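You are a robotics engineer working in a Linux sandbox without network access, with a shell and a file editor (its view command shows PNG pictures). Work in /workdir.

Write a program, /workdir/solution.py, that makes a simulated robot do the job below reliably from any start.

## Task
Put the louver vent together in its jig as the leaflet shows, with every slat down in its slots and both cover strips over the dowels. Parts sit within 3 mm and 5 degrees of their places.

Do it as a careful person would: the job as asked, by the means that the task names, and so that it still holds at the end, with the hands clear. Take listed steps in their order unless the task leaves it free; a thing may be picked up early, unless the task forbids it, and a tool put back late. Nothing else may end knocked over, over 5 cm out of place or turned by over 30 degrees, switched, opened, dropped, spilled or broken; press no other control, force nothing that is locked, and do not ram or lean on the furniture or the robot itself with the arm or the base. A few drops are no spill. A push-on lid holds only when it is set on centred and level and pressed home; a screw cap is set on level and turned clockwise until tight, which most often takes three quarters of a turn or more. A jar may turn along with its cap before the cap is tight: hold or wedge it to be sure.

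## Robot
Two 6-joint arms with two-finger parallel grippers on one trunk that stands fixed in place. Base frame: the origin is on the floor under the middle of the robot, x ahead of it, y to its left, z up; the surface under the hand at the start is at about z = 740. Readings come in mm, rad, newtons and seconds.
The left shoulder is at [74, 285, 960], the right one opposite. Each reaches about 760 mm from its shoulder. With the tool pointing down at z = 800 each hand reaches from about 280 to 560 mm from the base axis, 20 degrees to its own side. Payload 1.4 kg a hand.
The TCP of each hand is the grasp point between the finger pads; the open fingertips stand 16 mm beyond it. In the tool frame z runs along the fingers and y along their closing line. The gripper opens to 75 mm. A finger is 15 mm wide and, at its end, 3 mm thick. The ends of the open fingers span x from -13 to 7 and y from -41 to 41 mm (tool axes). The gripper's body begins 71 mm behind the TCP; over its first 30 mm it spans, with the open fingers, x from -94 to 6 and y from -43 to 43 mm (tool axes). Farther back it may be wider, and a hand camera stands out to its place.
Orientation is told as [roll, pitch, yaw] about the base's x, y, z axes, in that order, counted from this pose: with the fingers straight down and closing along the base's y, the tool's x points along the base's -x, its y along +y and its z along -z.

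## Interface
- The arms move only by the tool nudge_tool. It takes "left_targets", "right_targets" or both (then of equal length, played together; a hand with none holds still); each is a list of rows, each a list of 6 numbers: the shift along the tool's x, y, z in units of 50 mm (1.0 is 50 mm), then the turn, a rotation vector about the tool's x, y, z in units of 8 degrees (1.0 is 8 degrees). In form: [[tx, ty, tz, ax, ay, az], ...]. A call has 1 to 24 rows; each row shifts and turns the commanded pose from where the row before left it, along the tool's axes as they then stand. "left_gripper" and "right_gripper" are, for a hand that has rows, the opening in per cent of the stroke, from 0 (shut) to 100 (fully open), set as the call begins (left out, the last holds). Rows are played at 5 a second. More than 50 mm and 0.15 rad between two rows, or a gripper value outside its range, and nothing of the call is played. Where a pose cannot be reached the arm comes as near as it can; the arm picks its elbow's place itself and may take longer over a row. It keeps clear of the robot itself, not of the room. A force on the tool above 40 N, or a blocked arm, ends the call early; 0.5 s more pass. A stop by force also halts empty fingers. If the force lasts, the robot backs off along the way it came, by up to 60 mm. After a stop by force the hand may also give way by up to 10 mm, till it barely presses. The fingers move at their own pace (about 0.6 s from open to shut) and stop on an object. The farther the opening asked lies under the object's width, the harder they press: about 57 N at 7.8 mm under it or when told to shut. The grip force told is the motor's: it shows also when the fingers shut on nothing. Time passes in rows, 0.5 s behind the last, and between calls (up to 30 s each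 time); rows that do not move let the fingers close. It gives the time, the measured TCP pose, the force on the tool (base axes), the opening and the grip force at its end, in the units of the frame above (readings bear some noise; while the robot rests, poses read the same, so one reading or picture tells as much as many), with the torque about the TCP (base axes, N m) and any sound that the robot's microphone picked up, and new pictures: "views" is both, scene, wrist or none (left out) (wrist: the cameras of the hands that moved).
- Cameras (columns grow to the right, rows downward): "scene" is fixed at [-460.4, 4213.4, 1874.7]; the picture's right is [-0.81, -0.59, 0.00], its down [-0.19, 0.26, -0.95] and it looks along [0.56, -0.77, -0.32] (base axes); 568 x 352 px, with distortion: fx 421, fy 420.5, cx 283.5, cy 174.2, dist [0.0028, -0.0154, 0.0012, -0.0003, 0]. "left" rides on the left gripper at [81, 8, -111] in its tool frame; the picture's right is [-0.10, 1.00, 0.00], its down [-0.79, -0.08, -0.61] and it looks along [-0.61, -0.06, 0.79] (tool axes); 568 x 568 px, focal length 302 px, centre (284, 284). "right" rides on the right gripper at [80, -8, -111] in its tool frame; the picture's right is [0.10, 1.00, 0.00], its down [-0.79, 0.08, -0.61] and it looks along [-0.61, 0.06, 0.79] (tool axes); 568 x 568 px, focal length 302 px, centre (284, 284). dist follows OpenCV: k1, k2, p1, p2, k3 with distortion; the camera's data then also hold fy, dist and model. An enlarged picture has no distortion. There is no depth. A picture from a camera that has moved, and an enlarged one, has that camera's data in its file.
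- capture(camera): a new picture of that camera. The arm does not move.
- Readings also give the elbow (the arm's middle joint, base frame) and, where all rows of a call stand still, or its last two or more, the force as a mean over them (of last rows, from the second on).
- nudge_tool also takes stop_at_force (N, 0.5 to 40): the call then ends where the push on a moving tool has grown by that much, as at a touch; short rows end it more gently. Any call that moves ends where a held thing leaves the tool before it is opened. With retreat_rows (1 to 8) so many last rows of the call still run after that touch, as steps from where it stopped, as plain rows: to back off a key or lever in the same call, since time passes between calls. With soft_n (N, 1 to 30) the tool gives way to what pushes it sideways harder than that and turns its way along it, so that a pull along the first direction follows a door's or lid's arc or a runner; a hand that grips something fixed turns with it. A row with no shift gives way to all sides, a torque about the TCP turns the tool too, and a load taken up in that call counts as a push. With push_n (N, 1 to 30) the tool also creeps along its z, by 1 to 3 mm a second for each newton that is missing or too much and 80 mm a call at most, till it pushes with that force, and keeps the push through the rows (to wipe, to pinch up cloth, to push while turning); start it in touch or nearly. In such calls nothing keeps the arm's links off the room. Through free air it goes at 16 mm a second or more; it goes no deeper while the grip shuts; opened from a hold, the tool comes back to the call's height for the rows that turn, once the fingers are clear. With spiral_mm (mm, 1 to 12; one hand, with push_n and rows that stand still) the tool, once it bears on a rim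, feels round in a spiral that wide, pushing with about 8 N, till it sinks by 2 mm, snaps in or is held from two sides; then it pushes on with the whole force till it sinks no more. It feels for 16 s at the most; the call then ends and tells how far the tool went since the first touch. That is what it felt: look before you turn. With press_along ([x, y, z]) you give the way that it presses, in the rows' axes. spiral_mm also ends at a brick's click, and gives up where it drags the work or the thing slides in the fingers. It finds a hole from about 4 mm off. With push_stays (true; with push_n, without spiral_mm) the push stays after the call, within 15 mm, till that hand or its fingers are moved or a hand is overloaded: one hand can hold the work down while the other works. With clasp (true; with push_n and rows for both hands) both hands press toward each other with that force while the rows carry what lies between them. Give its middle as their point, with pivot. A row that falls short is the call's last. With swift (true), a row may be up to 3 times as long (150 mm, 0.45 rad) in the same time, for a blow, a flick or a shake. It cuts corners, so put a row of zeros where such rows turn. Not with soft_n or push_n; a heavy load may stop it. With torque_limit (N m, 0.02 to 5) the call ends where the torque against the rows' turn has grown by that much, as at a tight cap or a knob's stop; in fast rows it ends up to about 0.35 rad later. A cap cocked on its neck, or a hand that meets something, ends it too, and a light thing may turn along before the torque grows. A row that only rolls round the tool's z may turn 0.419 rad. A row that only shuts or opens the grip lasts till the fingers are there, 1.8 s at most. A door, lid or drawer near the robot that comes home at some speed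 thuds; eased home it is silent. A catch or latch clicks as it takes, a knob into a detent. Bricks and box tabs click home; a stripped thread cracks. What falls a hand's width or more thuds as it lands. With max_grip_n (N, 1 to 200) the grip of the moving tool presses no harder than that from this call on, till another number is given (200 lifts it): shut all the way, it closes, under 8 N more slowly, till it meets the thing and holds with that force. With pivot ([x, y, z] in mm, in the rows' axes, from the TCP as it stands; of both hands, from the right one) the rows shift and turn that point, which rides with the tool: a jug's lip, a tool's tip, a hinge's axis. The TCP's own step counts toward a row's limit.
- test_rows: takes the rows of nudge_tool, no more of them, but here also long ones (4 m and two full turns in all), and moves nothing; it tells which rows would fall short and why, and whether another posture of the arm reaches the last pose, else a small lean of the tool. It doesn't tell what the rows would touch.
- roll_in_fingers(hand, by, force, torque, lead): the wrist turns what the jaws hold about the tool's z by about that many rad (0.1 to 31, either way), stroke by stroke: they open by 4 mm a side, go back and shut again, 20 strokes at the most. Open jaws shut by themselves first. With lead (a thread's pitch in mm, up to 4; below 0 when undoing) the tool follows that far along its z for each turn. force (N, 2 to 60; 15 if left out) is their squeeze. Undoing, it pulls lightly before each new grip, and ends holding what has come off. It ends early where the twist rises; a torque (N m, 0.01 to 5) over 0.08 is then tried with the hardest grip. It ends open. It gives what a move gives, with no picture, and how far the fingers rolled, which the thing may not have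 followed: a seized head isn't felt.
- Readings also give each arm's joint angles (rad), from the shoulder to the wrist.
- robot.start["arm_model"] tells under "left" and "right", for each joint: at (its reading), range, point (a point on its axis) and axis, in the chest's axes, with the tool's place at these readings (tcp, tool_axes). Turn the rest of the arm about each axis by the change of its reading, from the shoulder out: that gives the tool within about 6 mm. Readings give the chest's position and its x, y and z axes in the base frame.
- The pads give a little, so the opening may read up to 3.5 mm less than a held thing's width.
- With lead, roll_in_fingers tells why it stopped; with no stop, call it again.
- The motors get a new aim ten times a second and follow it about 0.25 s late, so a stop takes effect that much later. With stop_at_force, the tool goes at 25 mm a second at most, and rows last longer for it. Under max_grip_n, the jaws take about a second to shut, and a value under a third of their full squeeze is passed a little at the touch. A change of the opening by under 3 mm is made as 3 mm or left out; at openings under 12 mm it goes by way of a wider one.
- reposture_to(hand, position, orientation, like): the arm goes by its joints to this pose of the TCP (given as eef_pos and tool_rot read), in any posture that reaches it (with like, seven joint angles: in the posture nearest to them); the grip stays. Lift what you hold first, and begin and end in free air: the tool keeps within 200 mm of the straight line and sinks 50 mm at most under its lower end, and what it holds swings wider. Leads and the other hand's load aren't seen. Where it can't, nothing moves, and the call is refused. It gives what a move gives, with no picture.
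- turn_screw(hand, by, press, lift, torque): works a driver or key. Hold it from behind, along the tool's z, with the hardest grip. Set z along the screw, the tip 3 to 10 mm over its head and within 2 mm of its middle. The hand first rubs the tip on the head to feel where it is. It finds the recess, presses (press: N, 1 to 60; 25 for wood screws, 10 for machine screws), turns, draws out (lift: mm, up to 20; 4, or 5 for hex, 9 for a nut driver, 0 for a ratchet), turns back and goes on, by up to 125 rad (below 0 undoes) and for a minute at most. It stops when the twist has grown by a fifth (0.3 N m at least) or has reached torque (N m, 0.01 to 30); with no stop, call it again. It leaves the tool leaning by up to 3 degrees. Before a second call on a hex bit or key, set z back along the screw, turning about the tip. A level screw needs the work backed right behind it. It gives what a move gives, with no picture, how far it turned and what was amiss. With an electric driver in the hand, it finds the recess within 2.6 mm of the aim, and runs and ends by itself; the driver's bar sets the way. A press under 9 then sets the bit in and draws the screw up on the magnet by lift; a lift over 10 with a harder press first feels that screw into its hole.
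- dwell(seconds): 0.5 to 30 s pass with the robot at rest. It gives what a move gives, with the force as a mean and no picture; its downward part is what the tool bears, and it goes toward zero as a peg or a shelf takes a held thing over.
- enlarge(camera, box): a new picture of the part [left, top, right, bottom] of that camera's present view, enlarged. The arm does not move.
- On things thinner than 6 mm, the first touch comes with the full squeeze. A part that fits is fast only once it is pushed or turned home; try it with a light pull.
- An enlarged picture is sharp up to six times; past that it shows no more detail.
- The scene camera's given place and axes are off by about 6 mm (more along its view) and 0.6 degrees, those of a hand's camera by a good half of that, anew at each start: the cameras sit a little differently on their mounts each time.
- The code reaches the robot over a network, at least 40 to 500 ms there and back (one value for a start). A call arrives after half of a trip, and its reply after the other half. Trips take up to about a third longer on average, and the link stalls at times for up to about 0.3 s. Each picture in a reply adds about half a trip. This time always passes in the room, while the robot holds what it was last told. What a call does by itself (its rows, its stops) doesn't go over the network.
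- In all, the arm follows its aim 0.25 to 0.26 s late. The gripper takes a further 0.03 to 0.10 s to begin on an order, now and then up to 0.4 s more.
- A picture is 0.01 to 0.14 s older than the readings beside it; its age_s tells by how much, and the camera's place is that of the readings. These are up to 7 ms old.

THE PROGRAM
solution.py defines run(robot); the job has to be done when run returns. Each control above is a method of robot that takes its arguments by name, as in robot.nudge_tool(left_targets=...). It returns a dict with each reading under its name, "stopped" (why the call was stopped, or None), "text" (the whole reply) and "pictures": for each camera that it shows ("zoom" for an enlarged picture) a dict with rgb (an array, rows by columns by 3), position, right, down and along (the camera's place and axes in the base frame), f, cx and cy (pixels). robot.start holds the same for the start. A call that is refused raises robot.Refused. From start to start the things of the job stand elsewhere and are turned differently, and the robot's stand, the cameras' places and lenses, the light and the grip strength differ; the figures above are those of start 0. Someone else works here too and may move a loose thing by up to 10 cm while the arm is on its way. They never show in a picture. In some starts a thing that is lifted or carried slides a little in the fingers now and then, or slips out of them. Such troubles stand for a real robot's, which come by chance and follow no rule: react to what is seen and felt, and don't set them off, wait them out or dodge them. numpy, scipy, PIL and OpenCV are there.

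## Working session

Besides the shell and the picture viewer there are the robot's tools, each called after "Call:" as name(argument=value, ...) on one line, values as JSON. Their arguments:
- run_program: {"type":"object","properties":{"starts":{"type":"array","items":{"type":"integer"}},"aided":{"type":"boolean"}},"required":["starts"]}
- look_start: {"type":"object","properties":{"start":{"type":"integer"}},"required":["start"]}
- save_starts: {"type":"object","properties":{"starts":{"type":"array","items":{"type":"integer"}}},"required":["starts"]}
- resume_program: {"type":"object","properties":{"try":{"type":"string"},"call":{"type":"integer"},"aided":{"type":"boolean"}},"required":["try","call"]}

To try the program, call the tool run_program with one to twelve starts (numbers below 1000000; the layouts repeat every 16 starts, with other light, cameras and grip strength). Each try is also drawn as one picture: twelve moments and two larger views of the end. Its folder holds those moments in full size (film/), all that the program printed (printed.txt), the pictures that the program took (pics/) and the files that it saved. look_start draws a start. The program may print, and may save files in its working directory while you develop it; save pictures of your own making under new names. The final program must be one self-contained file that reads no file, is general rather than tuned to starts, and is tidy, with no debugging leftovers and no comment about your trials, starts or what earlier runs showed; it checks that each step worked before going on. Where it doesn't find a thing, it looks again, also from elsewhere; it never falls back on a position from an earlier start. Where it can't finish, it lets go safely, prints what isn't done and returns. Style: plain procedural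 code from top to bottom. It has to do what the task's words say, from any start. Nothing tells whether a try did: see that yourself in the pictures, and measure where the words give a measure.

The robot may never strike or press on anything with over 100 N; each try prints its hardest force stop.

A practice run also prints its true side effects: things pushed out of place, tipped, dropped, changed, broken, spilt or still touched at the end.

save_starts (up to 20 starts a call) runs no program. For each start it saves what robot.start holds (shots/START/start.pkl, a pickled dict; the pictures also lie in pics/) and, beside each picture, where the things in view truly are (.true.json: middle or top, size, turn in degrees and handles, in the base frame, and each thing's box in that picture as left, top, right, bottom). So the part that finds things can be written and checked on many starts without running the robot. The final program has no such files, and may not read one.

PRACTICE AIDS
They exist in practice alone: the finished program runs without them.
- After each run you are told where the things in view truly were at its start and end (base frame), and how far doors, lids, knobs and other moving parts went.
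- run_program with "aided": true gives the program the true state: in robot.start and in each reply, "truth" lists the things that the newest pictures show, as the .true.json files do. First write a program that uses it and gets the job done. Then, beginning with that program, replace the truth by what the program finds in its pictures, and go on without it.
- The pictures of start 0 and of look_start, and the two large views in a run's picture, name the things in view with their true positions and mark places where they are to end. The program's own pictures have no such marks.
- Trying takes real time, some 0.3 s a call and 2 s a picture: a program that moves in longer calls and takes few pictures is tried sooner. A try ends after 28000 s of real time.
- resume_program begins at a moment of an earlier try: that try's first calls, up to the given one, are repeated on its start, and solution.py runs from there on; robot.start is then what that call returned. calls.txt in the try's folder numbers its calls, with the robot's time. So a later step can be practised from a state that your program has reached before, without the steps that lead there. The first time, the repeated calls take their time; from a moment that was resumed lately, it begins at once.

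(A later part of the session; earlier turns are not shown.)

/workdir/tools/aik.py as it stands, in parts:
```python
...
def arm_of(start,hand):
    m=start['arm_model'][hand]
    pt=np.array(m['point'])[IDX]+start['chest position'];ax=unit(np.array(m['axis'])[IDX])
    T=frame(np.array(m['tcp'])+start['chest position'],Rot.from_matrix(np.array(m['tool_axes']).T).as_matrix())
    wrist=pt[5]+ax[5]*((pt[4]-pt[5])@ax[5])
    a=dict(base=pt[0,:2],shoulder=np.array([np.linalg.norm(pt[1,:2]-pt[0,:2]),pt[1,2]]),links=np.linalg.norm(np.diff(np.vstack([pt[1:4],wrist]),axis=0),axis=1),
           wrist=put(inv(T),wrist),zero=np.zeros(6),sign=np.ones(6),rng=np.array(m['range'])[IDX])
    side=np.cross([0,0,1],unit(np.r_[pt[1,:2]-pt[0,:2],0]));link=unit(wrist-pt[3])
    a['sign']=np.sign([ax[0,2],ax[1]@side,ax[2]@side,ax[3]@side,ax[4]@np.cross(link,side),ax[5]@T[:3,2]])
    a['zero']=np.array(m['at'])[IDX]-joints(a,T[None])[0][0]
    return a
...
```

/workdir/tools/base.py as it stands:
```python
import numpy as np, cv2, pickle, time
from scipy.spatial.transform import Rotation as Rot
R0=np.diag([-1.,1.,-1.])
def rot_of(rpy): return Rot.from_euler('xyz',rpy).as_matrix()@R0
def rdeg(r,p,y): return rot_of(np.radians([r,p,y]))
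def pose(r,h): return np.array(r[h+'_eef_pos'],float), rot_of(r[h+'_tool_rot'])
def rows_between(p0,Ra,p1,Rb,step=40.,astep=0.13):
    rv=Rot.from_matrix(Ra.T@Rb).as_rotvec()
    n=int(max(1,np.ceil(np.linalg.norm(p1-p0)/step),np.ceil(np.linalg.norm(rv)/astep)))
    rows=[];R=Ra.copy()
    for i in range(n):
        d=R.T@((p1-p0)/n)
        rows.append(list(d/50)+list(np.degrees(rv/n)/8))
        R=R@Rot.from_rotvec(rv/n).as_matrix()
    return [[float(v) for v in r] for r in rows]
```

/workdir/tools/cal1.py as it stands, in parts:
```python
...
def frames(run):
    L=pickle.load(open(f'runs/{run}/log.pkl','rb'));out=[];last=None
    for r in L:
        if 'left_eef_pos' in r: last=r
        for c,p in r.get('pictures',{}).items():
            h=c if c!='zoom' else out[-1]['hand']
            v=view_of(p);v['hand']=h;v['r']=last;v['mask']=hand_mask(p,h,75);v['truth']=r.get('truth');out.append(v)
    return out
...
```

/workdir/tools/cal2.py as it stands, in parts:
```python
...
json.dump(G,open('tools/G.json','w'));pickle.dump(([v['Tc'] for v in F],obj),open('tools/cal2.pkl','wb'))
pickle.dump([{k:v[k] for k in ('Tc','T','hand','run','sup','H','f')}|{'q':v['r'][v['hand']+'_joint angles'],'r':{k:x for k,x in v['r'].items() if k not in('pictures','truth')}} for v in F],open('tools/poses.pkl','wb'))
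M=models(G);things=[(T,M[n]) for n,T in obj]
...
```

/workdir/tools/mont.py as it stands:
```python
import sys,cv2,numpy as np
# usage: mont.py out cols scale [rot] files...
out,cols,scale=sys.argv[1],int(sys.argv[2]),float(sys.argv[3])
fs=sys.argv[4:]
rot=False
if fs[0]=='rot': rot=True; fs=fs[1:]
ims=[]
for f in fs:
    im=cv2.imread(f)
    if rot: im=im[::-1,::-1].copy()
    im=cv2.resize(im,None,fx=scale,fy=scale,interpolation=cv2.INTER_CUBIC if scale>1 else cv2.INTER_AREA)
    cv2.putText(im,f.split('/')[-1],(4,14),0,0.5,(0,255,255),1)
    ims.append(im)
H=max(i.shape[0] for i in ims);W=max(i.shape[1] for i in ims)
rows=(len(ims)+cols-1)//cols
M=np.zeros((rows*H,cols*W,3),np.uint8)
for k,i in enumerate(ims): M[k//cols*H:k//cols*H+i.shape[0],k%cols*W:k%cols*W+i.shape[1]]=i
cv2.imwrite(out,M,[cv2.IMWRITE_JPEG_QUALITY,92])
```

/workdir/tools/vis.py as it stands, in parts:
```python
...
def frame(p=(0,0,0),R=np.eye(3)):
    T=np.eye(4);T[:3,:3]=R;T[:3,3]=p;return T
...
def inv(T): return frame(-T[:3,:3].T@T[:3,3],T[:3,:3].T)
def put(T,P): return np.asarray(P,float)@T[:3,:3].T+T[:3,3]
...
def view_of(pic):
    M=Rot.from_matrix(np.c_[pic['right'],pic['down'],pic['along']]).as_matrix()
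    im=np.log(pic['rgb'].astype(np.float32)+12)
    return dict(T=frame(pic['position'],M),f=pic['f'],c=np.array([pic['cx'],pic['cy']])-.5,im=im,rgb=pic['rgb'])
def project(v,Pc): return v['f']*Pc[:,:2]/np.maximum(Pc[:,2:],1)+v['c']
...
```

Call:
run_program(starts=[0,1,2,3,4,5,6,7], aided=true)

```text
start 0: the program ran to its end; ended at 20 s after 12 calls; force stops 0; side effects: none; picture: runs/007_start0/film.png
truly, at the start (base frame, mm): slotted stile middle [470.0, 347.0, 759.0], turned 6.0 degrees; short rail middle [579.0, -222.0, 759.0], turned -93.0 degrees; cover strip middle [470.0, 503.0, 746.0], turned 0.0 degrees; slotted stile middle [518.0, 438.0, 759.0], turned -3.0 degrees; short rail middle [713.0, -287.0, 759.0], turned 75.0 degrees; cover strip middle [543.0, 595.0, 746.0], turned -9.0 degrees; louver slat middle [311.0, -199.0, 766.0], turned -179.0 degrees; louver slat middle [339.0, -195.0, 766.0], turned -179.0 degrees; louver slat middle [367.0, -192.0, 766.0], turned -179.0 degrees; louver slat middle [395.0, -189.0, 766.0], turned -179.0 degrees; louver slat middle [423.0, -186.0, 766.0], turned -179.0 degrees; louver slat middle [450.0, -182.0, 766.0], turned -179.0 degrees; louver slat middle [478.0, -179.0, 766.0], turned -179.0 degrees; louver slat middle [506.0, -176.0, 766.0], turned -179.0 degrees; dowel middle [350.0, -348.0, 774.0], turned -123.0 degrees; dowel middle [388.0, -373.0, 774.0], turned -123.0 degrees
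truly, at the end (base frame, mm): slotted stile middle [470.0, 347.0, 759.0], turned 6.0 degrees; short rail middle [579.0, -222.0, 759.0], turned -93.0 degrees; cover strip middle [470.0, 503.0, 746.0], turned 0.0 degrees; slotted stile middle [518.0, 438.0, 759.0], turned -3.0 degrees; short rail middle [713.0, -287.0, 759.0], turned 75.0 degrees; cover strip middle [543.0, 595.0, 746.0], turned -9.0 degrees; louver slat middle [311.0, -199.0, 766.0], turned -179.0 degrees; louver slat middle [339.0, -195.0, 766.0], turned -179.0 degrees; louver slat middle [367.0, -192.0, 766.0], turned -179.0 degrees; louver slat middle [395.0, -189.0, 766.0], turned -179.0 degrees; louver slat middle [423.0, -186.0, 766.0], turned -179.0 degrees; louver slat middle [450.0, -182.0, 766.0], turned -179.0 degrees; louver slat middle [478.0, -179.0, 766.0], turned -179.0 degrees; louver slat middle [506.0, -176.0, 766.0], turned -179.0 degrees; dowel middle [350.0, -348.0, 774.0], turned -123.0 degrees; dowel middle [388.0, -373.0, 774.0], turned -123.0 degrees
short left [ 340.  100. 1000.]
short left [480. 140. 980.]
short left [440. 330. 980.]
short left [450. 480. 980.]
short left [ 340.  440. 1020.]
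short right [ 350.    0. 1000.]
short right [ 440. -140.  980.]
short right [ 500. -260. 1000.]
short right [ 310. -260. 1020.]

start 1: the program ran to its end; ended at 18 s after 12 calls; force stops 0; side effects: none; picture: runs/007_start1/film.png
truly, at the start (base frame, mm): slotted stile middle [388.0, 331.0, 759.0], turned 0.0 degrees; short rail middle [480.0, -295.0, 759.0], turned -90.0 degrees; cover strip middle [405.0, 468.0, 746.0], turned 0.0 degrees; slotted stile middle [395.0, 394.0, 759.0], turned 0.0 degrees; short rail middle [558.0, -304.0, 759.0], turned 94.0 degrees; cover strip middle [498.0, 547.0, 746.0], turned -7.0 degrees; louver slat middle [202.0, -241.0, 766.0], turned 178.0 degrees; louver slat middle [230.0, -239.0, 766.0], turned 177.0 degrees; louver slat middle [258.0, -237.0, 766.0], turned 179.0 degrees; louver slat middle [285.0, -235.0, 766.0], turned 178.0 degrees; louver slat middle [313.0, -233.0, 766.0], turned 178.0 degrees; louver slat middle [341.0, -231.0, 766.0], turned 176.0 degrees; louver slat middle [369.0, -229.0, 766.0], turned 178.0 degrees; louver slat middle [397.0, -227.0, 766.0], turned 178.0 degrees; dowel middle [218.0, -409.0, 774.0], turned -112.0 degrees; dowel middle [260.0, -426.0, 774.0], turned -112.0 degrees
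truly, at the end (base frame, mm): slotted stile middle [388.0, 331.0, 759.0], turned 0.0 degrees; short rail middle [480.0, -295.0, 759.0], turned -90.0 degrees; cover strip middle [405.0, 468.0, 746.0], turned 0.0 degrees; slotted stile middle [395.0, 394.0, 759.0], turned 0.0 degrees; short rail middle [558.0, -304.0, 759.0], turned 94.0 degrees; cover strip middle [498.0, 547.0, 746.0], turned -7.0 degrees; louver slat middle [202.0, -241.0, 766.0], turned 178.0 degrees; louver slat middle [230.0, -239.0, 766.0], turned 177.0 degrees; louver slat middle [258.0, -237.0, 766.0], turned 179.0 degrees; louver slat middle [285.0, -235.0, 766.0], turned 178.0 degrees; louver slat middle [313.0, -233.0, 766.0], turned 178.0 degrees; louver slat middle [341.0, -231.0, 766.0], turned 176.0 degrees; louver slat middle [369.0, -229.0, 766.0], turned 178.0 degrees; louver slat middle [397.0, -227.0, 766.0], turned 178.0 degrees; dowel middle [218.0, -409.0, 774.0], turned -112.0 degrees; dowel middle [260.0, -426.0, 774.0], turned -112.0 degrees
short left [ 340.  100. 1000.]
short left [440. 330. 980.]
short left [450. 480. 980.]
short left [ 340.  440. 1020.]
short right [ 350.    0. 1000.]
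short right [ 440. -140.  980.]
short right [ 500. -260. 1000.]
short right [ 420. -300.  980.]
short right [ 310. -260. 1020.]

start 2: the program ran to its end; ended at 20 s after 12 calls; force stops 0; side effects: none; picture: runs/007_start2/film.png
truly, at the start (base frame, mm): slotted stile middle [521.0, 289.0, 759.0], turned 174.0 degrees; short rail middle [554.0, -245.0, 759.0], turned -89.0 degrees; cover strip middle [462.0, 457.0, 746.0], turned 1.0 degrees; slotted stile middle [447.0, 382.0, 759.0], turned 2.0 degrees; short rail middle [630.0, -289.0, 759.0], turned 88.0 degrees; cover strip middle [493.0, 591.0, 746.0], turned -173.0 degrees; louver slat middle [305.0, -216.0, 766.0], turned 90.0 degrees; louver slat middle [333.0, -216.0, 766.0], turned 90.0 degrees; louver slat middle [361.0, -216.0, 766.0], turned 180.0 degrees; louver slat middle [389.0, -217.0, 766.0], turned 90.0 degrees; louver slat middle [417.0, -217.0, 766.0], turned 90.0 degrees; louver slat middle [445.0, -217.0, 766.0], turned 90.0 degrees; louver slat middle [473.0, -217.0, 766.0], turned 90.0 degrees; louver slat middle [501.0, -217.0, 766.0], turned 90.0 degrees; dowel middle [311.0, -413.0, 774.0], turned -91.0 degrees; dowel middle [356.0, -413.0, 774.0], turned -91.0 degrees
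truly, at the end (base frame, mm): slotted stile middle [521.0, 289.0, 759.0], turned 174.0 degrees; short rail middle [554.0, -245.0, 759.0], turned -89.0 degrees; cover strip middle [462.0, 457.0, 746.0], turned 1.0 degrees; slotted stile middle [447.0, 382.0, 759.0], turned 2.0 degrees; short rail middle [630.0, -289.0, 759.0], turned 88.0 degrees; cover strip middle [493.0, 591.0, 746.0], turned -173.0 degrees; louver slat middle [305.0, -216.0, 766.0], turned 90.0 degrees; louver slat middle [333.0, -216.0, 766.0], turned 90.0 degrees; louver slat middle [361.0, -216.0, 766.0], turned 180.0 degrees; louver slat middle [389.0, -217.0, 766.0], turned 90.0 degrees; louver slat middle [417.0, -217.0, 766.0], turned 90.0 degrees; louver slat middle [445.0, -217.0, 766.0], turned 90.0 degrees; louver slat middle [473.0, -217.0, 766.0], turned 90.0 degrees; louver slat middle [501.0, -217.0, 766.0], turned 90.0 degrees; dowel middle [311.0, -413.0, 774.0], turned -91.0 degrees; dowel middle [356.0, -413.0, 774.0], turned -91.0 degrees
short left [ 340.  100. 1000.]
short left [420. 170. 980.]
short left [440. 330. 980.]
short left [450. 480. 980.]
short left [ 340.  440. 1020.]
short right [ 350.    0. 1000.]
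short right [ 440. -140.  980.]
short right [ 500. -260. 1000.]
short right [ 420. -300.  980.]
short right [ 310. -260. 1020.]

start 3: the program ran to its end; ended at 17 s after 12 calls; force stops 0; side effects: none; picture: runs/007_start3/film.png
truly, at the start (base frame, mm): slotted stile middle [510.0, 323.0, 759.0], turned 3.0 degrees; short rail middle [469.0, -478.0, 759.0], turned -2.0 degrees; cover strip middle [520.0, 453.0, 746.0], turned 0.0 degrees; slotted stile middle [506.0, 399.0, 759.0], turned -1.0 degrees; short rail middle [730.0, -306.0, 759.0], turned -146.0 degrees; cover strip middle [622.0, 582.0, 746.0], turned -163.0 degrees; louver slat middle [375.0, -218.0, 766.0], turned 90.0 degrees; louver slat middle [403.0, -219.0, 766.0], turned 179.0 degrees; louver slat middle [431.0, -220.0, 766.0], turned 90.0 degrees; louver slat middle [459.0, -221.0, 766.0], turned 90.0 degrees; louver slat middle [487.0, -221.0, 766.0], turned 90.0 degrees; louver slat middle [515.0, -222.0, 766.0], turned 90.0 degrees; louver slat middle [543.0, -223.0, 766.0], turned 90.0 degrees; louver slat middle [571.0, -224.0, 766.0], turned 90.0 degrees; dowel middle [417.0, -356.0, 774.0], turned -93.0 degrees; dowel middle [462.0, -358.0, 774.0], turned -93.0 degrees
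truly, at the end (base frame, mm): slotted stile middle [510.0, 323.0, 759.0], turned 3.0 degrees; short rail middle [469.0, -478.0, 759.0], turned -2.0 degrees; cover strip middle [520.0, 453.0, 746.0], turned 0.0 degrees; slotted stile middle [506.0, 399.0, 759.0], turned -1.0 degrees; short rail middle [730.0, -306.0, 759.0], turned -146.0 degrees; cover strip middle [622.0, 582.0, 746.0], turned -163.0 degrees; louver slat middle [375.0, -218.0, 766.0], turned 90.0 degrees; louver slat middle [403.0, -219.0, 766.0], turned 179.0 degrees; louver slat middle [431.0, -220.0, 766.0], turned 90.0 degrees; louver slat middle [459.0, -221.0, 766.0], turned 90.0 degrees; louver slat middle [487.0, -221.0, 766.0], turned 90.0 degrees; louver slat middle [515.0, -222.0, 766.0], turned 90.0 degrees; louver slat middle [543.0, -223.0, 766.0], turned 90.0 degrees; louver slat middle [571.0, -224.0, 766.0], turned 90.0 degrees; dowel middle [417.0, -356.0, 774.0], turned -93.0 degrees; dowel middle [462.0, -358.0, 774.0], turned -93.0 degrees
short left [ 340.  100. 1000.]
short left [440. 330. 980.]
short left [450. 480. 980.]
short left [ 340.  440. 1020.]
short right [ 350.    0. 1000.]
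short right [ 440. -140.  980.]
short right [ 500. -260. 1000.]
short right [ 420. -300.  980.]
short right [ 310. -260. 1020.]

start 4: the program ran to its end; ended at 16 s after 12 calls; force stops 0; side effects: none; picture: runs/007_start4/film.png
truly, at the start (base frame, mm): slotted stile middle [526.0, 349.0, 759.0], turned 0.0 degrees; short rail middle [709.0, -89.0, 759.0], turned 93.0 degrees; cover strip middle [635.0, 487.0, 746.0], turned 5.0 degrees; slotted stile middle [555.0, 412.0, 759.0], turned -3.0 degrees; short rail middle [544.0, -415.0, 759.0], turned 176.0 degrees; cover strip middle [501.0, 594.0, 746.0], turned -166.0 degrees; louver slat middle [351.0, -186.0, 766.0], turned 90.0 degrees; louver slat middle [379.0, -189.0, 766.0], turned 90.0 degrees; louver slat middle [407.0, -192.0, 766.0], turned 90.0 degrees; louver slat middle [435.0, -195.0, 766.0], turned 90.0 degrees; louver slat middle [463.0, -198.0, 766.0], turned 90.0 degrees; louver slat middle [491.0, -201.0, 766.0], turned 90.0 degrees; louver slat middle [518.0, -203.0, 766.0], turned 90.0 degrees; louver slat middle [546.0, -206.0, 766.0], turned 90.0 degrees; dowel middle [360.0, -331.0, 774.0], turned -96.0 degrees; dowel middle [404.0, -336.0, 774.0], turned -96.0 degrees
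truly, at the end (base frame, mm): slotted stile middle [526.0, 349.0, 759.0], turned 0.0 degrees; short rail middle [709.0, -89.0, 759.0], turned 93.0 degrees; cover strip middle [635.0, 487.0, 746.0], turned 5.0 degrees; slotted stile middle [555.0, 412.0, 759.0], turned -3.0 degrees; short rail middle [544.0, -415.0, 759.0], turned 176.0 degrees; cover strip middle [501.0, 594.0, 746.0], turned -166.0 degrees; louver slat middle [351.0, -186.0, 766.0], turned 90.0 degrees; louver slat middle [379.0, -189.0, 766.0], turned 90.0 degrees; louver slat middle [407.0, -192.0, 766.0], turned 90.0 degrees; louver slat middle [435.0, -195.0, 766.0], turned 90.0 degrees; louver slat middle [463.0, -198.0, 766.0], turned 90.0 degrees; louver slat middle [491.0, -201.0, 766.0], turned 90.0 degrees; louver slat middle [518.0, -203.0, 766.0], turned 90.0 degrees; louver slat middle [546.0, -206.0, 766.0], turned 90.0 degrees; dowel middle [360.0, -331.0, 774.0], turned -96.0 degrees; dowel middle [404.0, -336.0, 774.0], turned -96.0 degrees
short left [ 340.  100. 1000.]
short left [420. 170. 980.]
short left [440. 330. 980.]
short left [450. 480. 980.]
short left [ 340.  440. 1020.]
short right [ 350.    0. 1000.]
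short right [ 440. -140.  980.]
short right [ 500. -260. 1000.]
short right [ 420. -300.  980.]
short right [ 310. -260. 1020.]

start 5: the program ran to its end; ended at 18 s after 12 calls; force stops 0; side effects: none; picture: runs/007_start5/film.png
truly, at the start (base frame, mm): slotted stile middle [487.0, 304.0, 759.0], turned -1.0 degrees; short rail middle [565.0, -267.0, 759.0], turned -89.0 degrees; cover strip middle [621.0, 448.0, 746.0], turned 2.0 degrees; slotted stile middle [455.0, 372.0, 759.0], turned 0.0 degrees; short rail middle [623.0, -70.0, 759.0], turned -90.0 degrees; cover strip middle [556.0, 553.0, 746.0], turned 4.0 degrees; louver slat middle [298.0, -261.0, 766.0], turned -173.0 degrees; louver slat middle [326.0, -258.0, 766.0], turned 179.0 degrees; louver slat middle [354.0, -255.0, 766.0], turned 179.0 degrees; louver slat middle [382.0, -252.0, 766.0], turned 179.0 degrees; louver slat middle [410.0, -249.0, 766.0], turned 179.0 degrees; louver slat middle [438.0, -246.0, 766.0], turned 179.0 degrees; louver slat middle [465.0, -243.0, 766.0], turned 179.0 degrees; louver slat middle [493.0, -240.0, 766.0], turned 179.0 degrees; dowel middle [362.0, -452.0, 774.0], turned -75.0 degrees; dowel middle [406.0, -440.0, 774.0], turned -75.0 degrees
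truly, at the end (base frame, mm): slotted stile middle [487.0, 304.0, 759.0], turned -1.0 degrees; short rail middle [565.0, -267.0, 759.0], turned -89.0 degrees; cover strip middle [621.0, 448.0, 746.0], turned 2.0 degrees; slotted stile middle [455.0, 372.0, 759.0], turned 0.0 degrees; short rail middle [623.0, -70.0, 759.0], turned -90.0 degrees; cover strip middle [556.0, 553.0, 746.0], turned 4.0 degrees; louver slat middle [298.0, -261.0, 766.0], turned -173.0 degrees; louver slat middle [326.0, -258.0, 766.0], turned 179.0 degrees; louver slat middle [354.0, -255.0, 766.0], turned 179.0 degrees; louver slat middle [382.0, -252.0, 766.0], turned 179.0 degrees; louver slat middle [410.0, -249.0, 766.0], turned 179.0 degrees; louver slat middle [438.0, -246.0, 766.0], turned 179.0 degrees; louver slat middle [465.0, -243.0, 766.0], turned 179.0 degrees; louver slat middle [493.0, -240.0, 766.0], turned 179.0 degrees; dowel middle [362.0, -452.0, 774.0], turned -75.0 degrees; dowel middle [406.0, -440.0, 774.0], turned -75.0 degrees
short left [ 340.  100. 1000.]
short left [420. 170. 980.]
short left [440. 330. 980.]
short left [450. 480. 980.]
short left [ 340.  440. 1020.]
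short right [ 350.    0. 1000.]
short right [ 440. -140.  980.]
short right [ 500. -260. 1000.]
short right [ 420. -300.  980.]
short right [ 310. -260. 1020.]

start 6: the program ran to its end; ended at 18 s after 12 calls; force stops 0; side effects: none; picture: runs/007_start6/film.png
truly, at the start (base frame, mm): slotted stile middle [520.0, 331.0, 759.0], turned 1.0 degrees; short rail middle [562.0, -225.0, 759.0], turned -90.0 degrees; cover strip middle [470.0, 494.0, 746.0], turned 1.0 degrees; slotted stile middle [530.0, 394.0, 759.0], turned -2.0 degrees; short rail middle [699.0, -230.0, 759.0], turned -121.0 degrees; cover strip middle [488.0, 583.0, 746.0], turned -11.0 degrees; louver slat middle [305.0, -203.0, 766.0], turned 0.0 degrees; louver slat middle [333.0, -201.0, 766.0], turned 90.0 degrees; louver slat middle [361.0, -199.0, 766.0], turned 90.0 degrees; louver slat middle [388.0, -197.0, 766.0], turned 0.0 degrees; louver slat middle [416.0, -195.0, 766.0], turned 0.0 degrees; louver slat middle [444.0, -193.0, 766.0], turned 90.0 degrees; louver slat middle [472.0, -192.0, 766.0], turned 0.0 degrees; louver slat middle [500.0, -190.0, 766.0], turned 0.0 degrees; dowel middle [310.0, -389.0, 774.0], turned -78.0 degrees; dowel middle [354.0, -380.0, 774.0], turned -78.0 degrees
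truly, at the end (base frame, mm): slotted stile middle [520.0, 331.0, 759.0], turned 1.0 degrees; short rail middle [562.0, -225.0, 759.0], turned -90.0 degrees; cover strip middle [470.0, 494.0, 746.0], turned 1.0 degrees; slotted stile middle [530.0, 394.0, 759.0], turned -2.0 degrees; short rail middle [699.0, -230.0, 759.0], turned -121.0 degrees; cover strip middle [488.0, 583.0, 746.0], turned -11.0 degrees; louver slat middle [305.0, -203.0, 766.0], turned 0.0 degrees; louver slat middle [333.0, -201.0, 766.0], turned 90.0 degrees; louver slat middle [361.0, -199.0, 766.0], turned 90.0 degrees; louver slat middle [388.0, -197.0, 766.0], turned 0.0 degrees; louver slat middle [416.0, -195.0, 766.0], turned 0.0 degrees; louver slat middle [444.0, -193.0, 766.0], turned 90.0 degrees; louver slat middle [472.0, -192.0, 766.0], turned 0.0 degrees; louver slat middle [500.0, -190.0, 766.0], turned 0.0 degrees; dowel middle [310.0, -389.0, 774.0], turned -78.0 degrees; dowel middle [354.0, -380.0, 774.0], turned -78.0 degrees
short left [ 340.  100. 1000.]
short left [440. 330. 980.]
short left [450. 480. 980.]
short left [ 340.  440. 1020.]
short right [ 350.    0. 1000.]
short right [ 440. -140.  980.]
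short right [ 500. -260. 1000.]
short right [ 420. -300.  980.]
short right [ 310. -260. 1020.]

start 7: the program ran to its end; ended at 17 s after 12 calls; force stops 0; side effects: none; picture: runs/007_start7/film.png
truly, at the start (base frame, mm): slotted stile middle [402.0, 338.0, 759.0], turned 1.0 degrees; short rail middle [511.0, -151.0, 759.0], turned -99.0 degrees; cover strip middle [463.0, 649.0, 746.0], turned -174.0 degrees; slotted stile middle [394.0, 457.0, 759.0], turned 1.0 degrees; short rail middle [639.0, -154.0, 759.0], turned 77.0 degrees; cover strip middle [409.0, 551.0, 746.0], turned -174.0 degrees; louver slat middle [212.0, -199.0, 766.0], turned 179.0 degrees; louver slat middle [240.0, -201.0, 766.0], turned 178.0 degrees; louver slat middle [268.0, -202.0, 766.0], turned 176.0 degrees; louver slat middle [296.0, -204.0, 766.0], turned 179.0 degrees; louver slat middle [324.0, -206.0, 766.0], turned 179.0 degrees; louver slat middle [352.0, -207.0, 766.0], turned 176.0 degrees; louver slat middle [380.0, -209.0, 766.0], turned 179.0 degrees; louver slat middle [408.0, -211.0, 766.0], turned 179.0 degrees; dowel middle [369.0, -403.0, 774.0], turned -64.0 degrees; dowel middle [409.0, -383.0, 774.0], turned -64.0 degrees
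truly, at the end (base frame, mm): slotted stile middle [402.0, 338.0, 759.0], turned 1.0 degrees; short rail middle [511.0, -151.0, 759.0], turned -99.0 degrees; cover strip middle [463.0, 649.0, 746.0], turned -174.0 degrees; slotted stile middle [394.0, 457.0, 759.0], turned 1.0 degrees; short rail middle [639.0, -154.0, 759.0], turned 77.0 degrees; cover strip middle [409.0, 551.0, 746.0], turned -174.0 degrees; louver slat middle [212.0, -199.0, 766.0], turned 179.0 degrees; louver slat middle [240.0, -201.0, 766.0], turned 178.0 degrees; louver slat middle [268.0, -202.0, 766.0], turned 176.0 degrees; louver slat middle [296.0, -204.0, 766.0], turned 179.0 degrees; louver slat middle [324.0, -206.0, 766.0], turned 179.0 degrees; louver slat middle [352.0, -207.0, 766.0], turned 176.0 degrees; louver slat middle [380.0, -209.0, 766.0], turned 179.0 degrees; louver slat middle [408.0, -211.0, 766.0], turned 179.0 degrees; dowel middle [369.0, -403.0, 774.0], turned -64.0 degrees; dowel middle [409.0, -383.0, 774.0], turned -64.0 degrees
short left [ 340.  100. 1000.]
short left [440. 330. 980.]
short left [450. 480. 980.]
short left [ 340.  440. 1020.]
short right [ 350.    0. 1000.]
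short right [ 440. -140.  980.]
short right [ 500. -260. 1000.]
short right [ 420. -300.  980.]
short right [ 310. -260. 1020.]
```

```bash
cd /workdir; export OMP_NUM_THREADS=1; python3 - <<'EOF'
import pickle,numpy as np
L=pickle.load(open('runs/007_start0/log.pkl','rb'))
for i,r in enumerate(L[1:]):
    h='left' if 1<=i<=6 else 'right'
    print(h,r[h+'_eef_pos'],np.degrees(r[h+'_tool_rot']).round(),r[h+'_joint angles'],[l[:150] for l in r['text'].split('\n') if 'reach' in l],r['stopped'])
EOF
python3 tools/mont.py view/a.jpg 4 0.6 rot $(ls runs/007_start0/pics/*.png | grep -v 000_ | head -11)
```

```text
right [329.8, -281.2, 998.5] [-0.  0. -0.] [0.059, 0.166, 0.0, 1.573, 1.407, 1.573, 0.065] [] None
left [332.0, 97.5, 992.8] [0. 4. 0.] [0.553, 0.471, 0.0, 1.203, 1.527, 1.534, 0.553] ['left hand out of reach, approached as far as the arm can: row 3 (row 3: joint 4 at its end (1 is at the shoulder); short by 9.0 mm and 0.017 rad)'] None
left [475.9, 135.7, 984.0] [ -0. -10.  -9.] [0.367, 0.827, 0.0, 0.621, 1.527, 1.597, 0.201] ['left hand out of reach, approached as far as the arm can: row 4 (row 4: joint 4 at its end (1 is at the shoulder); short by 10.0 mm and 0.017 rad)'] None
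left [415.5, 170.3, 974.6] [ 1. 10. 55.] [0.178, 0.562, 0.0, 1.168, 1.499, 1.415, 1.122] [] None
left [415.4, 180.8, 977.1] [-0. 10. 47.] [0.161, 0.581, 0.0, 1.126, 1.527, 1.422, 0.977] ['left hand out of reach, approached as far as the arm can: row 2 (row 2: joint 4 at its end (1 is at the shoulder); short by 12.0 mm and 0.14 rad)'] None
left [417.0, 201.0, 975.6] [-1. 10. 45.] [0.115, 0.585, 0.0, 1.126, 1.532, 1.429, 0.897] ['left hand out of reach, approached as far as the arm can: row 1 (row 1: joint 4 at its end (1 is at the shoulder); short by 21.0 mm and 0.035 rad)'] None
left [410.9, 221.5, 973.7] [-0. 10. 42.] [0.075, 0.565, 0.0, 1.162, 1.527, 1.443, 0.796] ['left hand out of reach, approached as far as the arm can: row 1 (row 1: joint 4 at its end (1 is at the shoulder); short by 22.0 mm and 0.07 rad)'] None
right [339.9, -79.6, 1002.8] [ 0. -1. 18.] [0.627, 0.51, 0.0, 1.089, 1.532, 1.569, 0.318] ['right hand out of reach, approached as far as the arm can: row 5 (row 5: joint 4 at its end (1 is at the shoulder); short by 35.0 mm and 0.052 rad)'] None
right [344.6, -82.5, 998.6] [-0. -0. 22.] [0.625, 0.525, 0.0, 1.082, 1.529, 1.576, 0.246] ['right hand out of reach, approached as far as the arm can: row 1 (row 1: joint 4 at its end (1 is at the shoulder); short by 7.0 mm and 0.07 rad)'] None
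right [412.0, -160.2, 997.8] [-0. -3. 13.] [0.367, 0.592, 0.0, 0.977, 1.531, 1.583, 0.145] ['right hand out of reach, approached as far as the arm can: row 3 (row 3: joint 4 at its end (1 is at the shoulder); short by 46.0 mm and 0.07 rad)'] None
right [417.4, -295.8, 975.9] [  0.  10. -55.] [-0.136, 0.559, 0.0, 1.168, 1.534, 1.447, 0.813] [] None
right [417.4, -295.8, 975.9] [  0.  10. -55.] [-0.136, 0.559, 0.0, 1.168, 1.534, 1.447, 0.813] ['right hand out of reach, approached as far as the arm can: row 1 (row 1: joint 4 at its end (1 is at the shoulder); short by 17.0 mm and 0.14 rad)'] None
```

View /workdir/view/a.jpg

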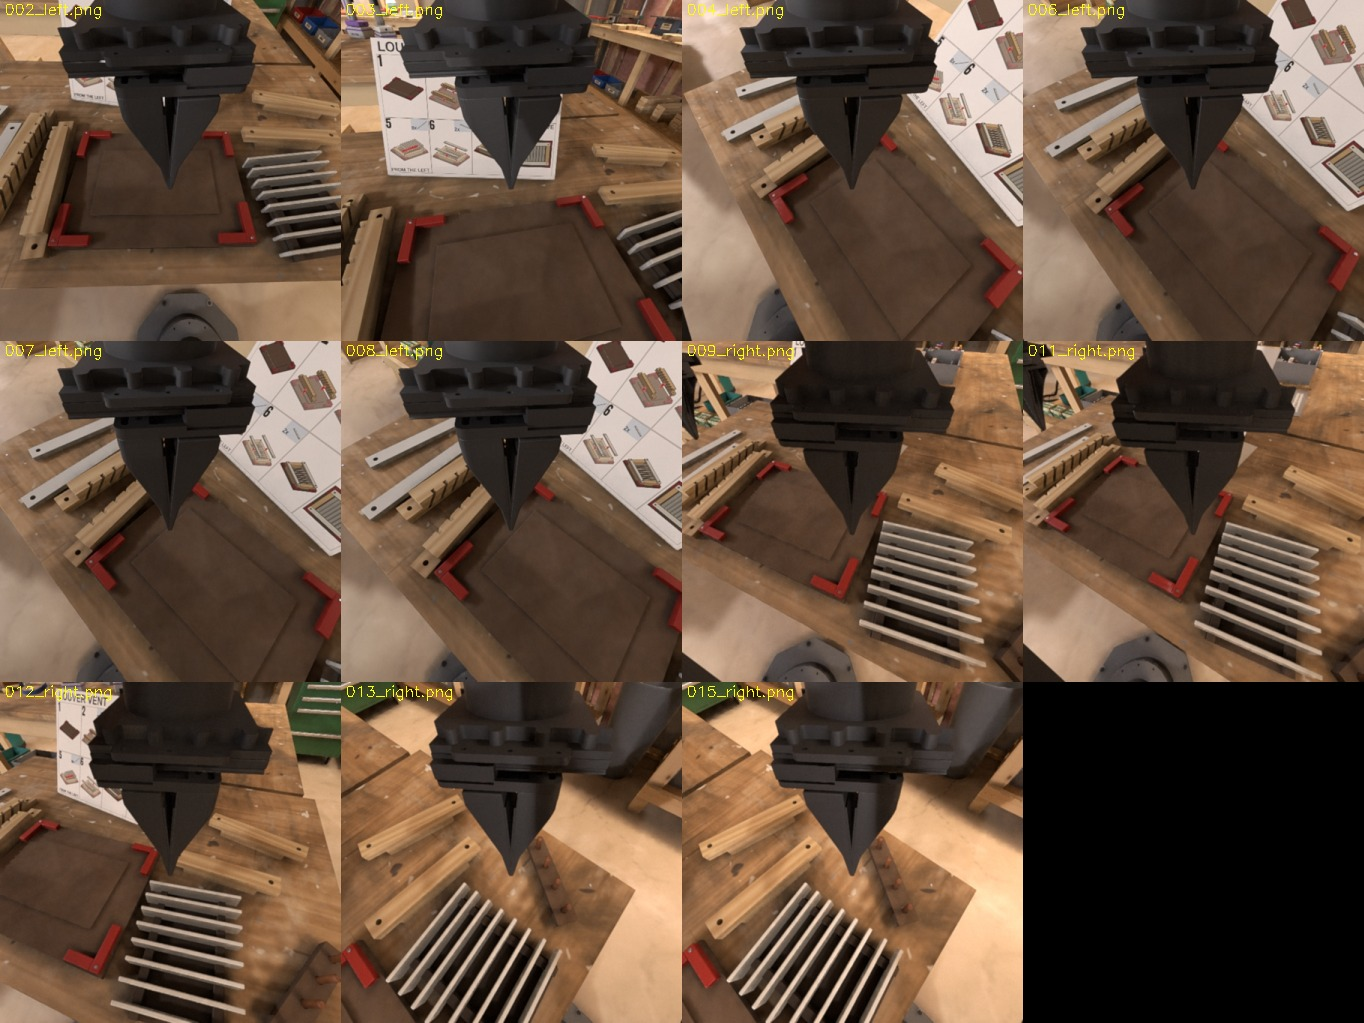

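```bash
cd /workdir; export OMP_NUM_THREADS=1; python3 - <<'EOF'
import sys; sys.path.insert(0,'tools')
from vis import *
from kin import pose
L=pickle.load(open('runs/006_start16/log.pkl','rb'))
out=[];last=None
for i,r in enumerate(L[:7]):
    if 'left_eef_pos' in r: last=r
    if 'left' in r.get('pictures',{}):
        v=view_of(r['pictures']['left']);T=frame(*pose(last,'right'))
        # orthographic warp onto the finger plane
        xs=np.arange(-110,70,.4);zs=np.arange(-110,70,.4)
        X,Z=np.meshgrid(xs,zs);P=put(inv(v['T'])@T,np.stack([X,0*X,Z],-1).reshape(-1,3))
        uv=project(v,P);c=project(v,put(inv(v['T']),T[:3,3][None]))[0].astype(int)
        im=cv2.getRectSubPix(v['rgb'][...,::-1].copy(),(160,160),(float(c[0]),float(c[1])))
        im=(255*(im/255.)**.6).astype(np.uint8)
        out.append(cv2.resize(im[::-1,::-1],None,fx=3,fy=3,interpolation=cv2.INTER_CUBIC));print(i,np.linalg.norm(v['T'][:3,3]-T[:3,3]),last['right_width'])
cv2.imwrite('view/a.jpg',np.hstack(out[:3]))
EOF
```

```text
1 436.504444421818 74.9
3 437.59108766061496 74.9
5 434.99959770096336 0.0
```

View /workdir/view/a.jpg

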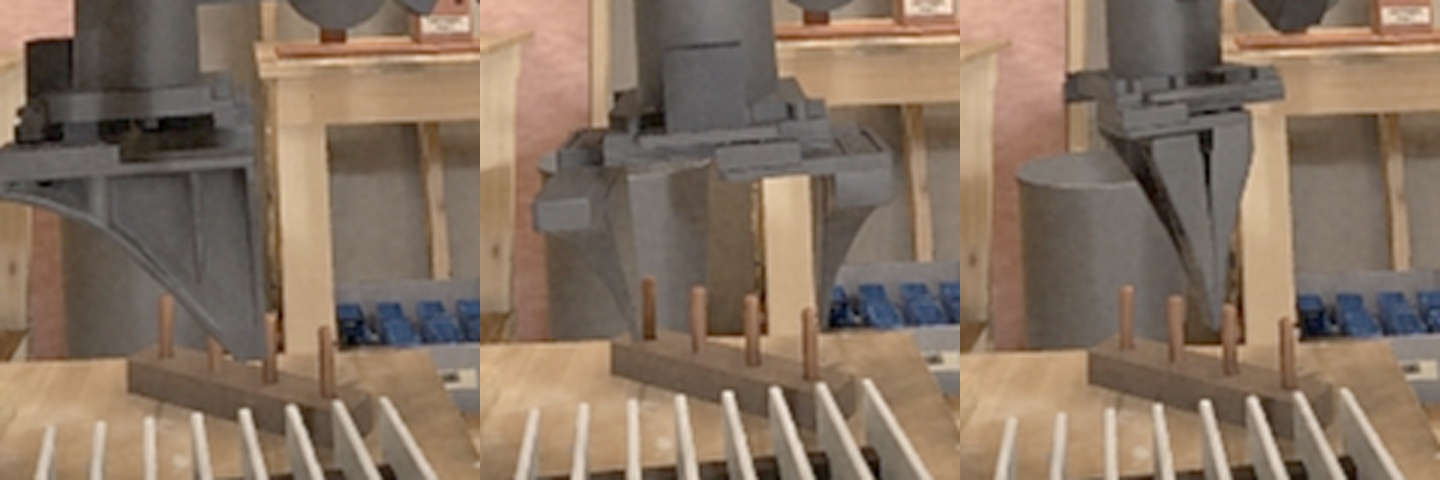

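```bash
cd /workdir; export OMP_NUM_THREADS=1; python3 - <<'EOF'
import pickle,json,glob
names=set()
for s in range(16):
    T={}
    for f in glob.glob(f'shots/{s}/pics/*.true.json'):
        for t in json.load(open(f))['things']: T[(t['name'],tuple(t['centre']))]=t
    if s<8:
        for r in pickle.load(open(f'runs/007_start{s}/log.pkl','rb')):
            tr=r.get('truth') or []
            for t in (tr['things'] if isinstance(tr,dict) else tr): T[(t['name'],tuple(t['centre']))]=t
    names|={(k[0],tuple(t['size'])) for k,t in T.items()}
    print(s,[(k[0][:9],int(k[1][0]),int(k[1][1]),int(t['yaw'])) for k,t in T.items() if k[0] not in('louver slat','dowel','cover strip') and (s>=8 or k[0] not in('slotted stile','short rail'))])
print(names)
EOF
```

```text
0 [('slat comb', 409, -187, -83)]
1 []
2 []
3 []
4 []
5 [('slat comb', 396, -251, -84), ('louver le', 809, 155, -83)]
6 [('slat comb', 402, -196, -86), ('dowel blo', 376, -375, -78)]
7 []
8 [('slotted s', 526, 78, -89), ('short rai', 491, -271, -95), ('slotted s', 366, 341, -8), ('short rai', 664, -325, 46)]
9 [('slotted s', 437, 255, 0), ('short rai', 416, -517, -179), ('slotted s', 409, 325, 0), ('short rai', 654, -322, 91)]
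10 [('slotted s', 537, 358, -3), ('short rai', 616, -233, -94), ('slotted s', 529, 447, 0), ('short rai', 788, -321, -51)]
11 [('slotted s', 416, 300, 2), ('short rai', 636, -193, -90), ('slotted s', 453, 378, 5), ('short rai', 515, -253, -91)]
12 [('slotted s', 387, 343, -3), ('short rai', 355, -423, 176), ('slotted s', 399, 425, 0), ('short rai', 523, -299, -95)]
13 [('slotted s', 546, 346, -3), ('short rai', 606, -193, -92), ('slotted s', 533, 430, -4), ('short rai', 687, -204, 97)]
14 [('slotted s', 361, 310, -4), ('short rai', 458, -300, -91), ('slotted s', 390, 379, -1), ('short rai', 635, -261, -118)]
15 [('slotted s', 366, 361, 1), ('short rai', 497, -257, -77), ('slotted s', 368, 432, -1), ('short rai', 683, -227, -100)]
{('louver leaflet', (420.0, 193.0, 265.0)), ('short rail', (240.0, 38.0, 38.0)), ('dowel', (10.0, 10.0, 58.0)), ('slotted stile', (336.0, 38.0, 38.0)), ('louver slat', (36.0, 183.0, 6.0)), ('dowel block', (38.0, 180.0, 22.0)), ('slat comb', (140.0, 224.0, 20.0)), ('cover strip', (336.0, 34.0, 12.0))}
```

```bash
mkdir -p /workdir/src; cd /workdir; cat > src/a_head.py <<'EOF'
"""Put the louver vent together in its jig.

The hand cameras measure everything. Edge models of the parts are fitted to each picture, and one
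Kalman filter holds the poses of the parts together with the errors of both arms. Grasps, views and
paths are chosen from the arm model. Lengths are in mm, poses are 4 x 4 matrices in the base frame.
"""
import itertools

import cv2
import numpy as np
from scipy.ndimage import gaussian_filter1d
from scipy.spatial import ConvexHull
from scipy.spatial.transform import Rotation

HANDS = ('left', 'right')
OTHER = {'left': 'right', 'right': 'left'}
TABLE = 740.0
STROKE = 75.0
UP = np.array([0.0, 0.0, 1.0])

JOB = {}      # the robot, the filter's covariance and the random generator
ARM = {}      # per hand: its build, its errors, its last reading and its command
NODE = {}     # per frame in the filter: its parent, its pose there and its place in the covariance
MODEL = {}    # per kind of thing: edges, solids and size


# ---------------------------------------------------------------- poses

def unit(v):
    v = np.asarray(v, float)
    return v / np.maximum(np.linalg.norm(v, axis=-1, keepdims=True), 1e-12)


def turn(v):
    v = np.asarray(v, float)
    return Rotation.from_rotvec(v.reshape(-1, 3)).as_matrix().reshape(v.shape + (3,))


def frame(p=(0, 0, 0), R=np.eye(3)):
    p, R = np.asarray(p, float), np.asarray(R, float)
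    T = np.zeros(np.broadcast_shapes(p.shape[:-1], R.shape[:-2]) + (4, 4))
    T[..., :3, :3], T[..., :3, 3], T[..., 3, 3] = R, p, 1
    return T


def triple(x, y, z):
    return np.stack(np.broadcast_arrays(x, y, z), -1).astype(float)


def shift(x=0, y=0, z=0):
    return frame(triple(x, y, z))


def spin(x=0, y=0, z=0):
    """A pure turn by a rotation vector in degrees."""
    return frame(R=turn(np.radians(triple(x, y, z))))


def inv(T):
    R = np.swapaxes(T[..., :3, :3], -1, -2)
    return frame(-(R @ T[..., :3, 3:])[..., 0], R)


def put(T, points):
    return np.asarray(points, float) @ np.swapaxes(T[..., :3, :3], -1, -2) + T[..., None, :3, 3]


def twist(d):
    return frame(d[..., :3], turn(d[..., 3:]))


def untwist(T):
    return np.r_[T[:3, 3], Rotation.from_matrix(T[:3, :3]).as_rotvec()]


def adjoint(T):
    R = T[:3, :3]
    return np.block([[R, np.cross(T[:3, 3], R.T).T], [np.zeros((3, 3)), R]])


def gap(A, B):
    """Distance in mm and angle in degrees between two poses."""
    d = untwist(inv(A) @ B)
    return np.linalg.norm(d[:3]), np.degrees(np.linalg.norm(d[3:]))


def spread(mm, degrees):
    return np.r_[np.broadcast_to(mm, 3), np.radians(np.broadcast_to(degrees, 3))]


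def grid(*axes):
    return [g.ravel() for g in np.meshgrid(*axes, indexing='ij')]


# ---------------------------------------------------------------- arm model

def learn_arm(start, hand):
    """Read the link lengths and joint ranges from the robot's own description."""
    told = start['arm_model'][hand]
    used = [0, 1, 3, 4, 5, 6]
    points = np.array(told['point'])[used] + start['chest position']
    axes = unit(np.array(told['axis'])[used])
    T = frame(np.add(told['tcp'], start['chest position']),
              Rotation.from_matrix(np.array(told['tool_axes']).T).as_matrix())
    wrist = points[5] + axes[5] * ((points[4] - points[5]) @ axes[5])
    arm = ARM[hand] = dict(
        base=points[0] * [1, 1, 0],
        shoulder=(np.linalg.norm(points[1, :2] - points[0, :2]), points[1, 2]),
        links=np.linalg.norm(np.diff(np.vstack([points[1:4], wrist]), axis=0), axis=1),
        wrist=put(inv(T), [wrist])[0], errors=np.zeros(12), holds=None)
    at = angles(hand, T)[0]
    sign = np.sign((forward(hand, at)[2] * axes).sum(1))
    ends = at[:, None] + sign[:, None] * (np.array(told['range'])[used] - np.array(told['at'])[used, None])
    arm['low'], arm['high'] = ends.min(1), ends.max(1)


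def angles(hand, T):
    """Joint angles for tool poses, and by how many mm the arm could still stretch."""
    arm = ARM[hand]
    upper, fore, last = arm['links']
    x, y, z = T[..., :3, 0], T[..., :3, 1], T[..., :3, 2]
    wrist = T[..., :3, 3] + T[..., :3, :3] @ arm['wrist'] - arm['base']
    out = unit(wrist * [1, 1, 0])
    side = np.cross(UP, out)
    lean = np.arcsin(np.clip((z * side).sum(-1), -1, 1))
    dip = np.pi / 2 - np.arctan2((z * out).sum(-1), -z[..., 2])
    r = (wrist * out).sum(-1) - arm['shoulder'][0] - last * np.cos(dip)
    h = wrist[..., 2] - arm['shoulder'][1] + last * np.sin(dip)
    span = np.hypot(r, h)
    bend = np.arccos(np.clip((span ** 2 - upper ** 2 - fore ** 2) / (2 * upper * fore), -1, 1))
    lift = -np.arctan2(h, r) - np.arctan2(fore * np.sin(bend), upper + fore * np.cos(bend))
    roll = np.arctan2((x * side).sum(-1), (y * side).sum(-1))
    a = np.stack([np.arctan2(out[..., 1], out[..., 0]), lift, bend, dip - lift - bend, lean, roll], -1)
    return a, upper + fore - span


def forward(hand, a):
    """Tool pose, a point on each joint's axis and those axes, for joint angles."""
    arm = ARM[hand]
    out = triple(np.cos(a[..., 0]), np.sin(a[..., 0]), 0)
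    side = np.cross(UP, out)
    points = [arm['base'] + 0 * out, arm['base'] + out * arm['shoulder'][0] + UP * arm['shoulder'][1]]
    for k, length in enumerate(arm['links']):
        dip = a[..., 1:k + 2].sum(-1, keepdims=True)
        link = out * np.cos(dip) - UP * np.sin(dip)
        points.append(points[-1] + length * link)
    lean, roll = a[..., 4:5], a[..., 5:6]
    z = link * np.cos(lean) + side * np.sin(lean)
    across = side * np.cos(lean) - link * np.sin(lean)
    y = across * np.cos(roll) - np.cross(across, z) * np.sin(roll)
    R = np.stack([np.cross(y, z), y, z], -1)
    axes = np.stack([UP + 0 * out, side, side, side, np.cross(link, side), z], -2)
    return frame(points[-1] - R @ arm['wrist'], R), np.stack(points + points[-1:], -2), axes


def weight_torques(hand, a):
    """Rough torque of the arm's own weight on each joint, in N m."""
    T, points, axes = forward(hand, a)
    centres = [(points[..., k, :] + points[..., k + 1, :]) / 2 for k in (1, 2, 3, 4)]
    centres.append(put(T, [(-25, 0, -85)])[..., 0, :])
    torques = np.zeros(a.shape)
    for k, (centre, kg) in enumerate(zip(centres, (1.3, 1.0, 0.45, 0.4, 0.75))):
        moment = np.cross(centre[..., None, :] - points, -UP * kg * 0.00981)
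        torques[..., :k + 2] += (moment * axes).sum(-1)[..., :k + 2]
    return torques


def joint_errors(hand, a):
    errors = ARM[hand]['errors']
    return errors[:6] + errors[6:] * weight_torques(hand, a)


def true_pose(hand, a):
    """Where the tool truly is when the joints read a; also the joints' points and axes."""
    base = NODE[hand + ' base']['T']
    T, points, axes = forward(hand, a + joint_errors(hand, a))
    return base @ T @ NODE[hand + ' play']['T'], put(base, points), axes @ base[:3, :3].T


def solve(hand, T):
    """The joint readings that truly put the tool at T, and the room left to the arm's limits."""
    arm = ARM[hand]
    a, stretch = angles(hand, inv(NODE[hand + ' base']['T']) @ T @ inv(NODE[hand + ' play']['T']))
    a = a - joint_errors(hand, a)
    upper, fore = arm['links'][:2]
    span = np.sqrt(upper ** 2 + fore ** 2 + 2 * upper * fore * np.cos(np.maximum(a[..., 2], 0)))
    limits = 100 * np.minimum(a - arm['low'], arm['high'] - a)[..., [0, 1, 3, 4, 5]].min(-1) - 6
    folded = 100 * (arm['high'][2] - a[..., 2]) - 10
    return a, np.minimum(np.minimum(stretch, upper + fore - span) - 5, np.minimum(limits, folded))
EOF
export OMP_NUM_THREADS=1; python3 - <<'EOF'
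exec(open('src/a_head.py').read())
import pickle
np.set_printoptions(precision=2,suppress=True,linewidth=170)
st=pickle.load(open('shots/0/start.pkl','rb'))
R0=np.diag([-1.,1,-1])
for h in HANDS:
    learn_arm(st,h);print({k:np.round(v,2) for k,v in ARM[h].items() if k in('low','high','wrist','links')})
    NODE[h+' base']={'T':np.eye(4)};NODE[h+' play']={'T':np.eye(4)}
    T=frame(st[h+'_eef_pos'],Rotation.from_euler('xyz',st[h+'_tool_rot']).as_matrix()@R0)
    a,s=angles(h,T);print(a,s,gap(forward(h,a)[0],T),weight_torques(h,a))
def tp(p,rpy): return frame(p,Rotation.from_euler('xyz',rpy,degrees=True).as_matrix()@R0)
for h,p,r in [('left',(310,100,960),(0,0,0)),('left',(460,130,940),(0,-5,-10)),('left',(420,170,940),(0,10,55)),('left',(440,330,950),(0,5,-65)),('left',(430,480,940),(0,5,20)),('left',(320,420,970),(0,5,0)),('left',(440,400,940),(0,15,-100)),
  ('right',(340,0,950),(0,0,20)),('right',(440,-140,940),(0,5,85)),('right',(500,-260,950),(0,-5,0)),('right',(420,-300,950),(0,10,-55)),('right',(290,-270,970),(0,10,0)),('right',(440,-380,940),(0,10,75))]:
    print(h,p,r,*solve(h,tp(p,r)))
EOF
```

```text
{'links': array([263.97, 252.24,  74.08]), 'wrist': array([ -43.98,   -0.08, -166.29]), 'low': array([-3.02, -3.11, -0.21, -1.3 , -1.54, -2.06]), 'high': array([2.58, 0.49, 2.81, 1.78, 1.54, 2.06])}
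[-0.81 -1.19  1.2   1.57 -0.   -0.81] 89.60232749198241 (np.float64(3.459292469254466e-13), np.float64(2.018166612050126e-14)) [ 0.    8.21  5.1  -0.09  0.1   0.  ]
{'links': array([264.04, 252.29,  74.03]), 'wrist': array([ -44.01,   -0.07, -166.3 ]), 'low': array([-2.58, -3.11, -0.2 , -1.3 , -1.54, -2.06]), 'high': array([3.02, 0.49, 2.81, 1.78, 1.54, 2.06])}
[ 0.26 -1.37  1.43  1.51  0.    0.26] 125.97912598015625 (np.float64(2.3437142008433856e-13), np.float64(7.164419185300065e-15)) [ 0.    6.76  5.06 -0.13 -0.04 -0.  ]
left (310, 100, 960) (0, 0, 0) [-0.6  -1.25  1.29  1.53  0.   -0.6 ] 18.508527594928186
left (460, 130, 940) (0, -5, -10) [-0.39 -0.78  0.63  1.63  0.02 -0.21] 8.171100405379612
left (420, 170, 940) (0, 10, 55) [-0.17 -1.01  1.06  1.59 -0.16 -1.13] 12.263342588741004
left (440, 330, 950) (0, 5, -65) [-0.06 -1.03  1.03  1.61  0.08  1.08] 10.560333975822527
left (430, 480, 940) (0, 5, 20) [ 0.44 -0.65  0.43  1.88  0.01  0.09] -16.291793517949287
left (320, 420, 970) (0, 5, 0) [ 0.36 -1.29  1.32  1.62  0.03  0.36] 9.421319194682193
left (440, 400, 940) (0, 15, -100) [ 0.04 -1.21  1.39  1.34  0.26  1.8 ] 20.338957512402562
right (340, 0, 950) (0, 0, 20) [ 0.78 -0.82  0.67  1.72  0.    0.43] -0.49132795902381865
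right (440, -140, 940) (0, 5, 85) [ 0.52 -0.85  0.78  1.69 -0.07 -0.97] 2.513107232624284
right (500, -260, 950) (0, -5, 0) [ 0.08 -0.71  0.47  1.73 -0.01  0.08] -1.0122596925375262
right (420, -300, 950) (0, 10, -55) [-0.15 -1.    1.01  1.68  0.13  0.81] 3.5364506899050063
right (290, -270, 970) (0, 10, 0) [ 0.1  -1.4   1.48  1.66  0.02  0.1 ] 5.488102098770469
right (440, -380, 940) (0, 10, 75) [-0.03 -1.05  1.13  1.53 -0.17 -1.33] 18.10514132319561
```

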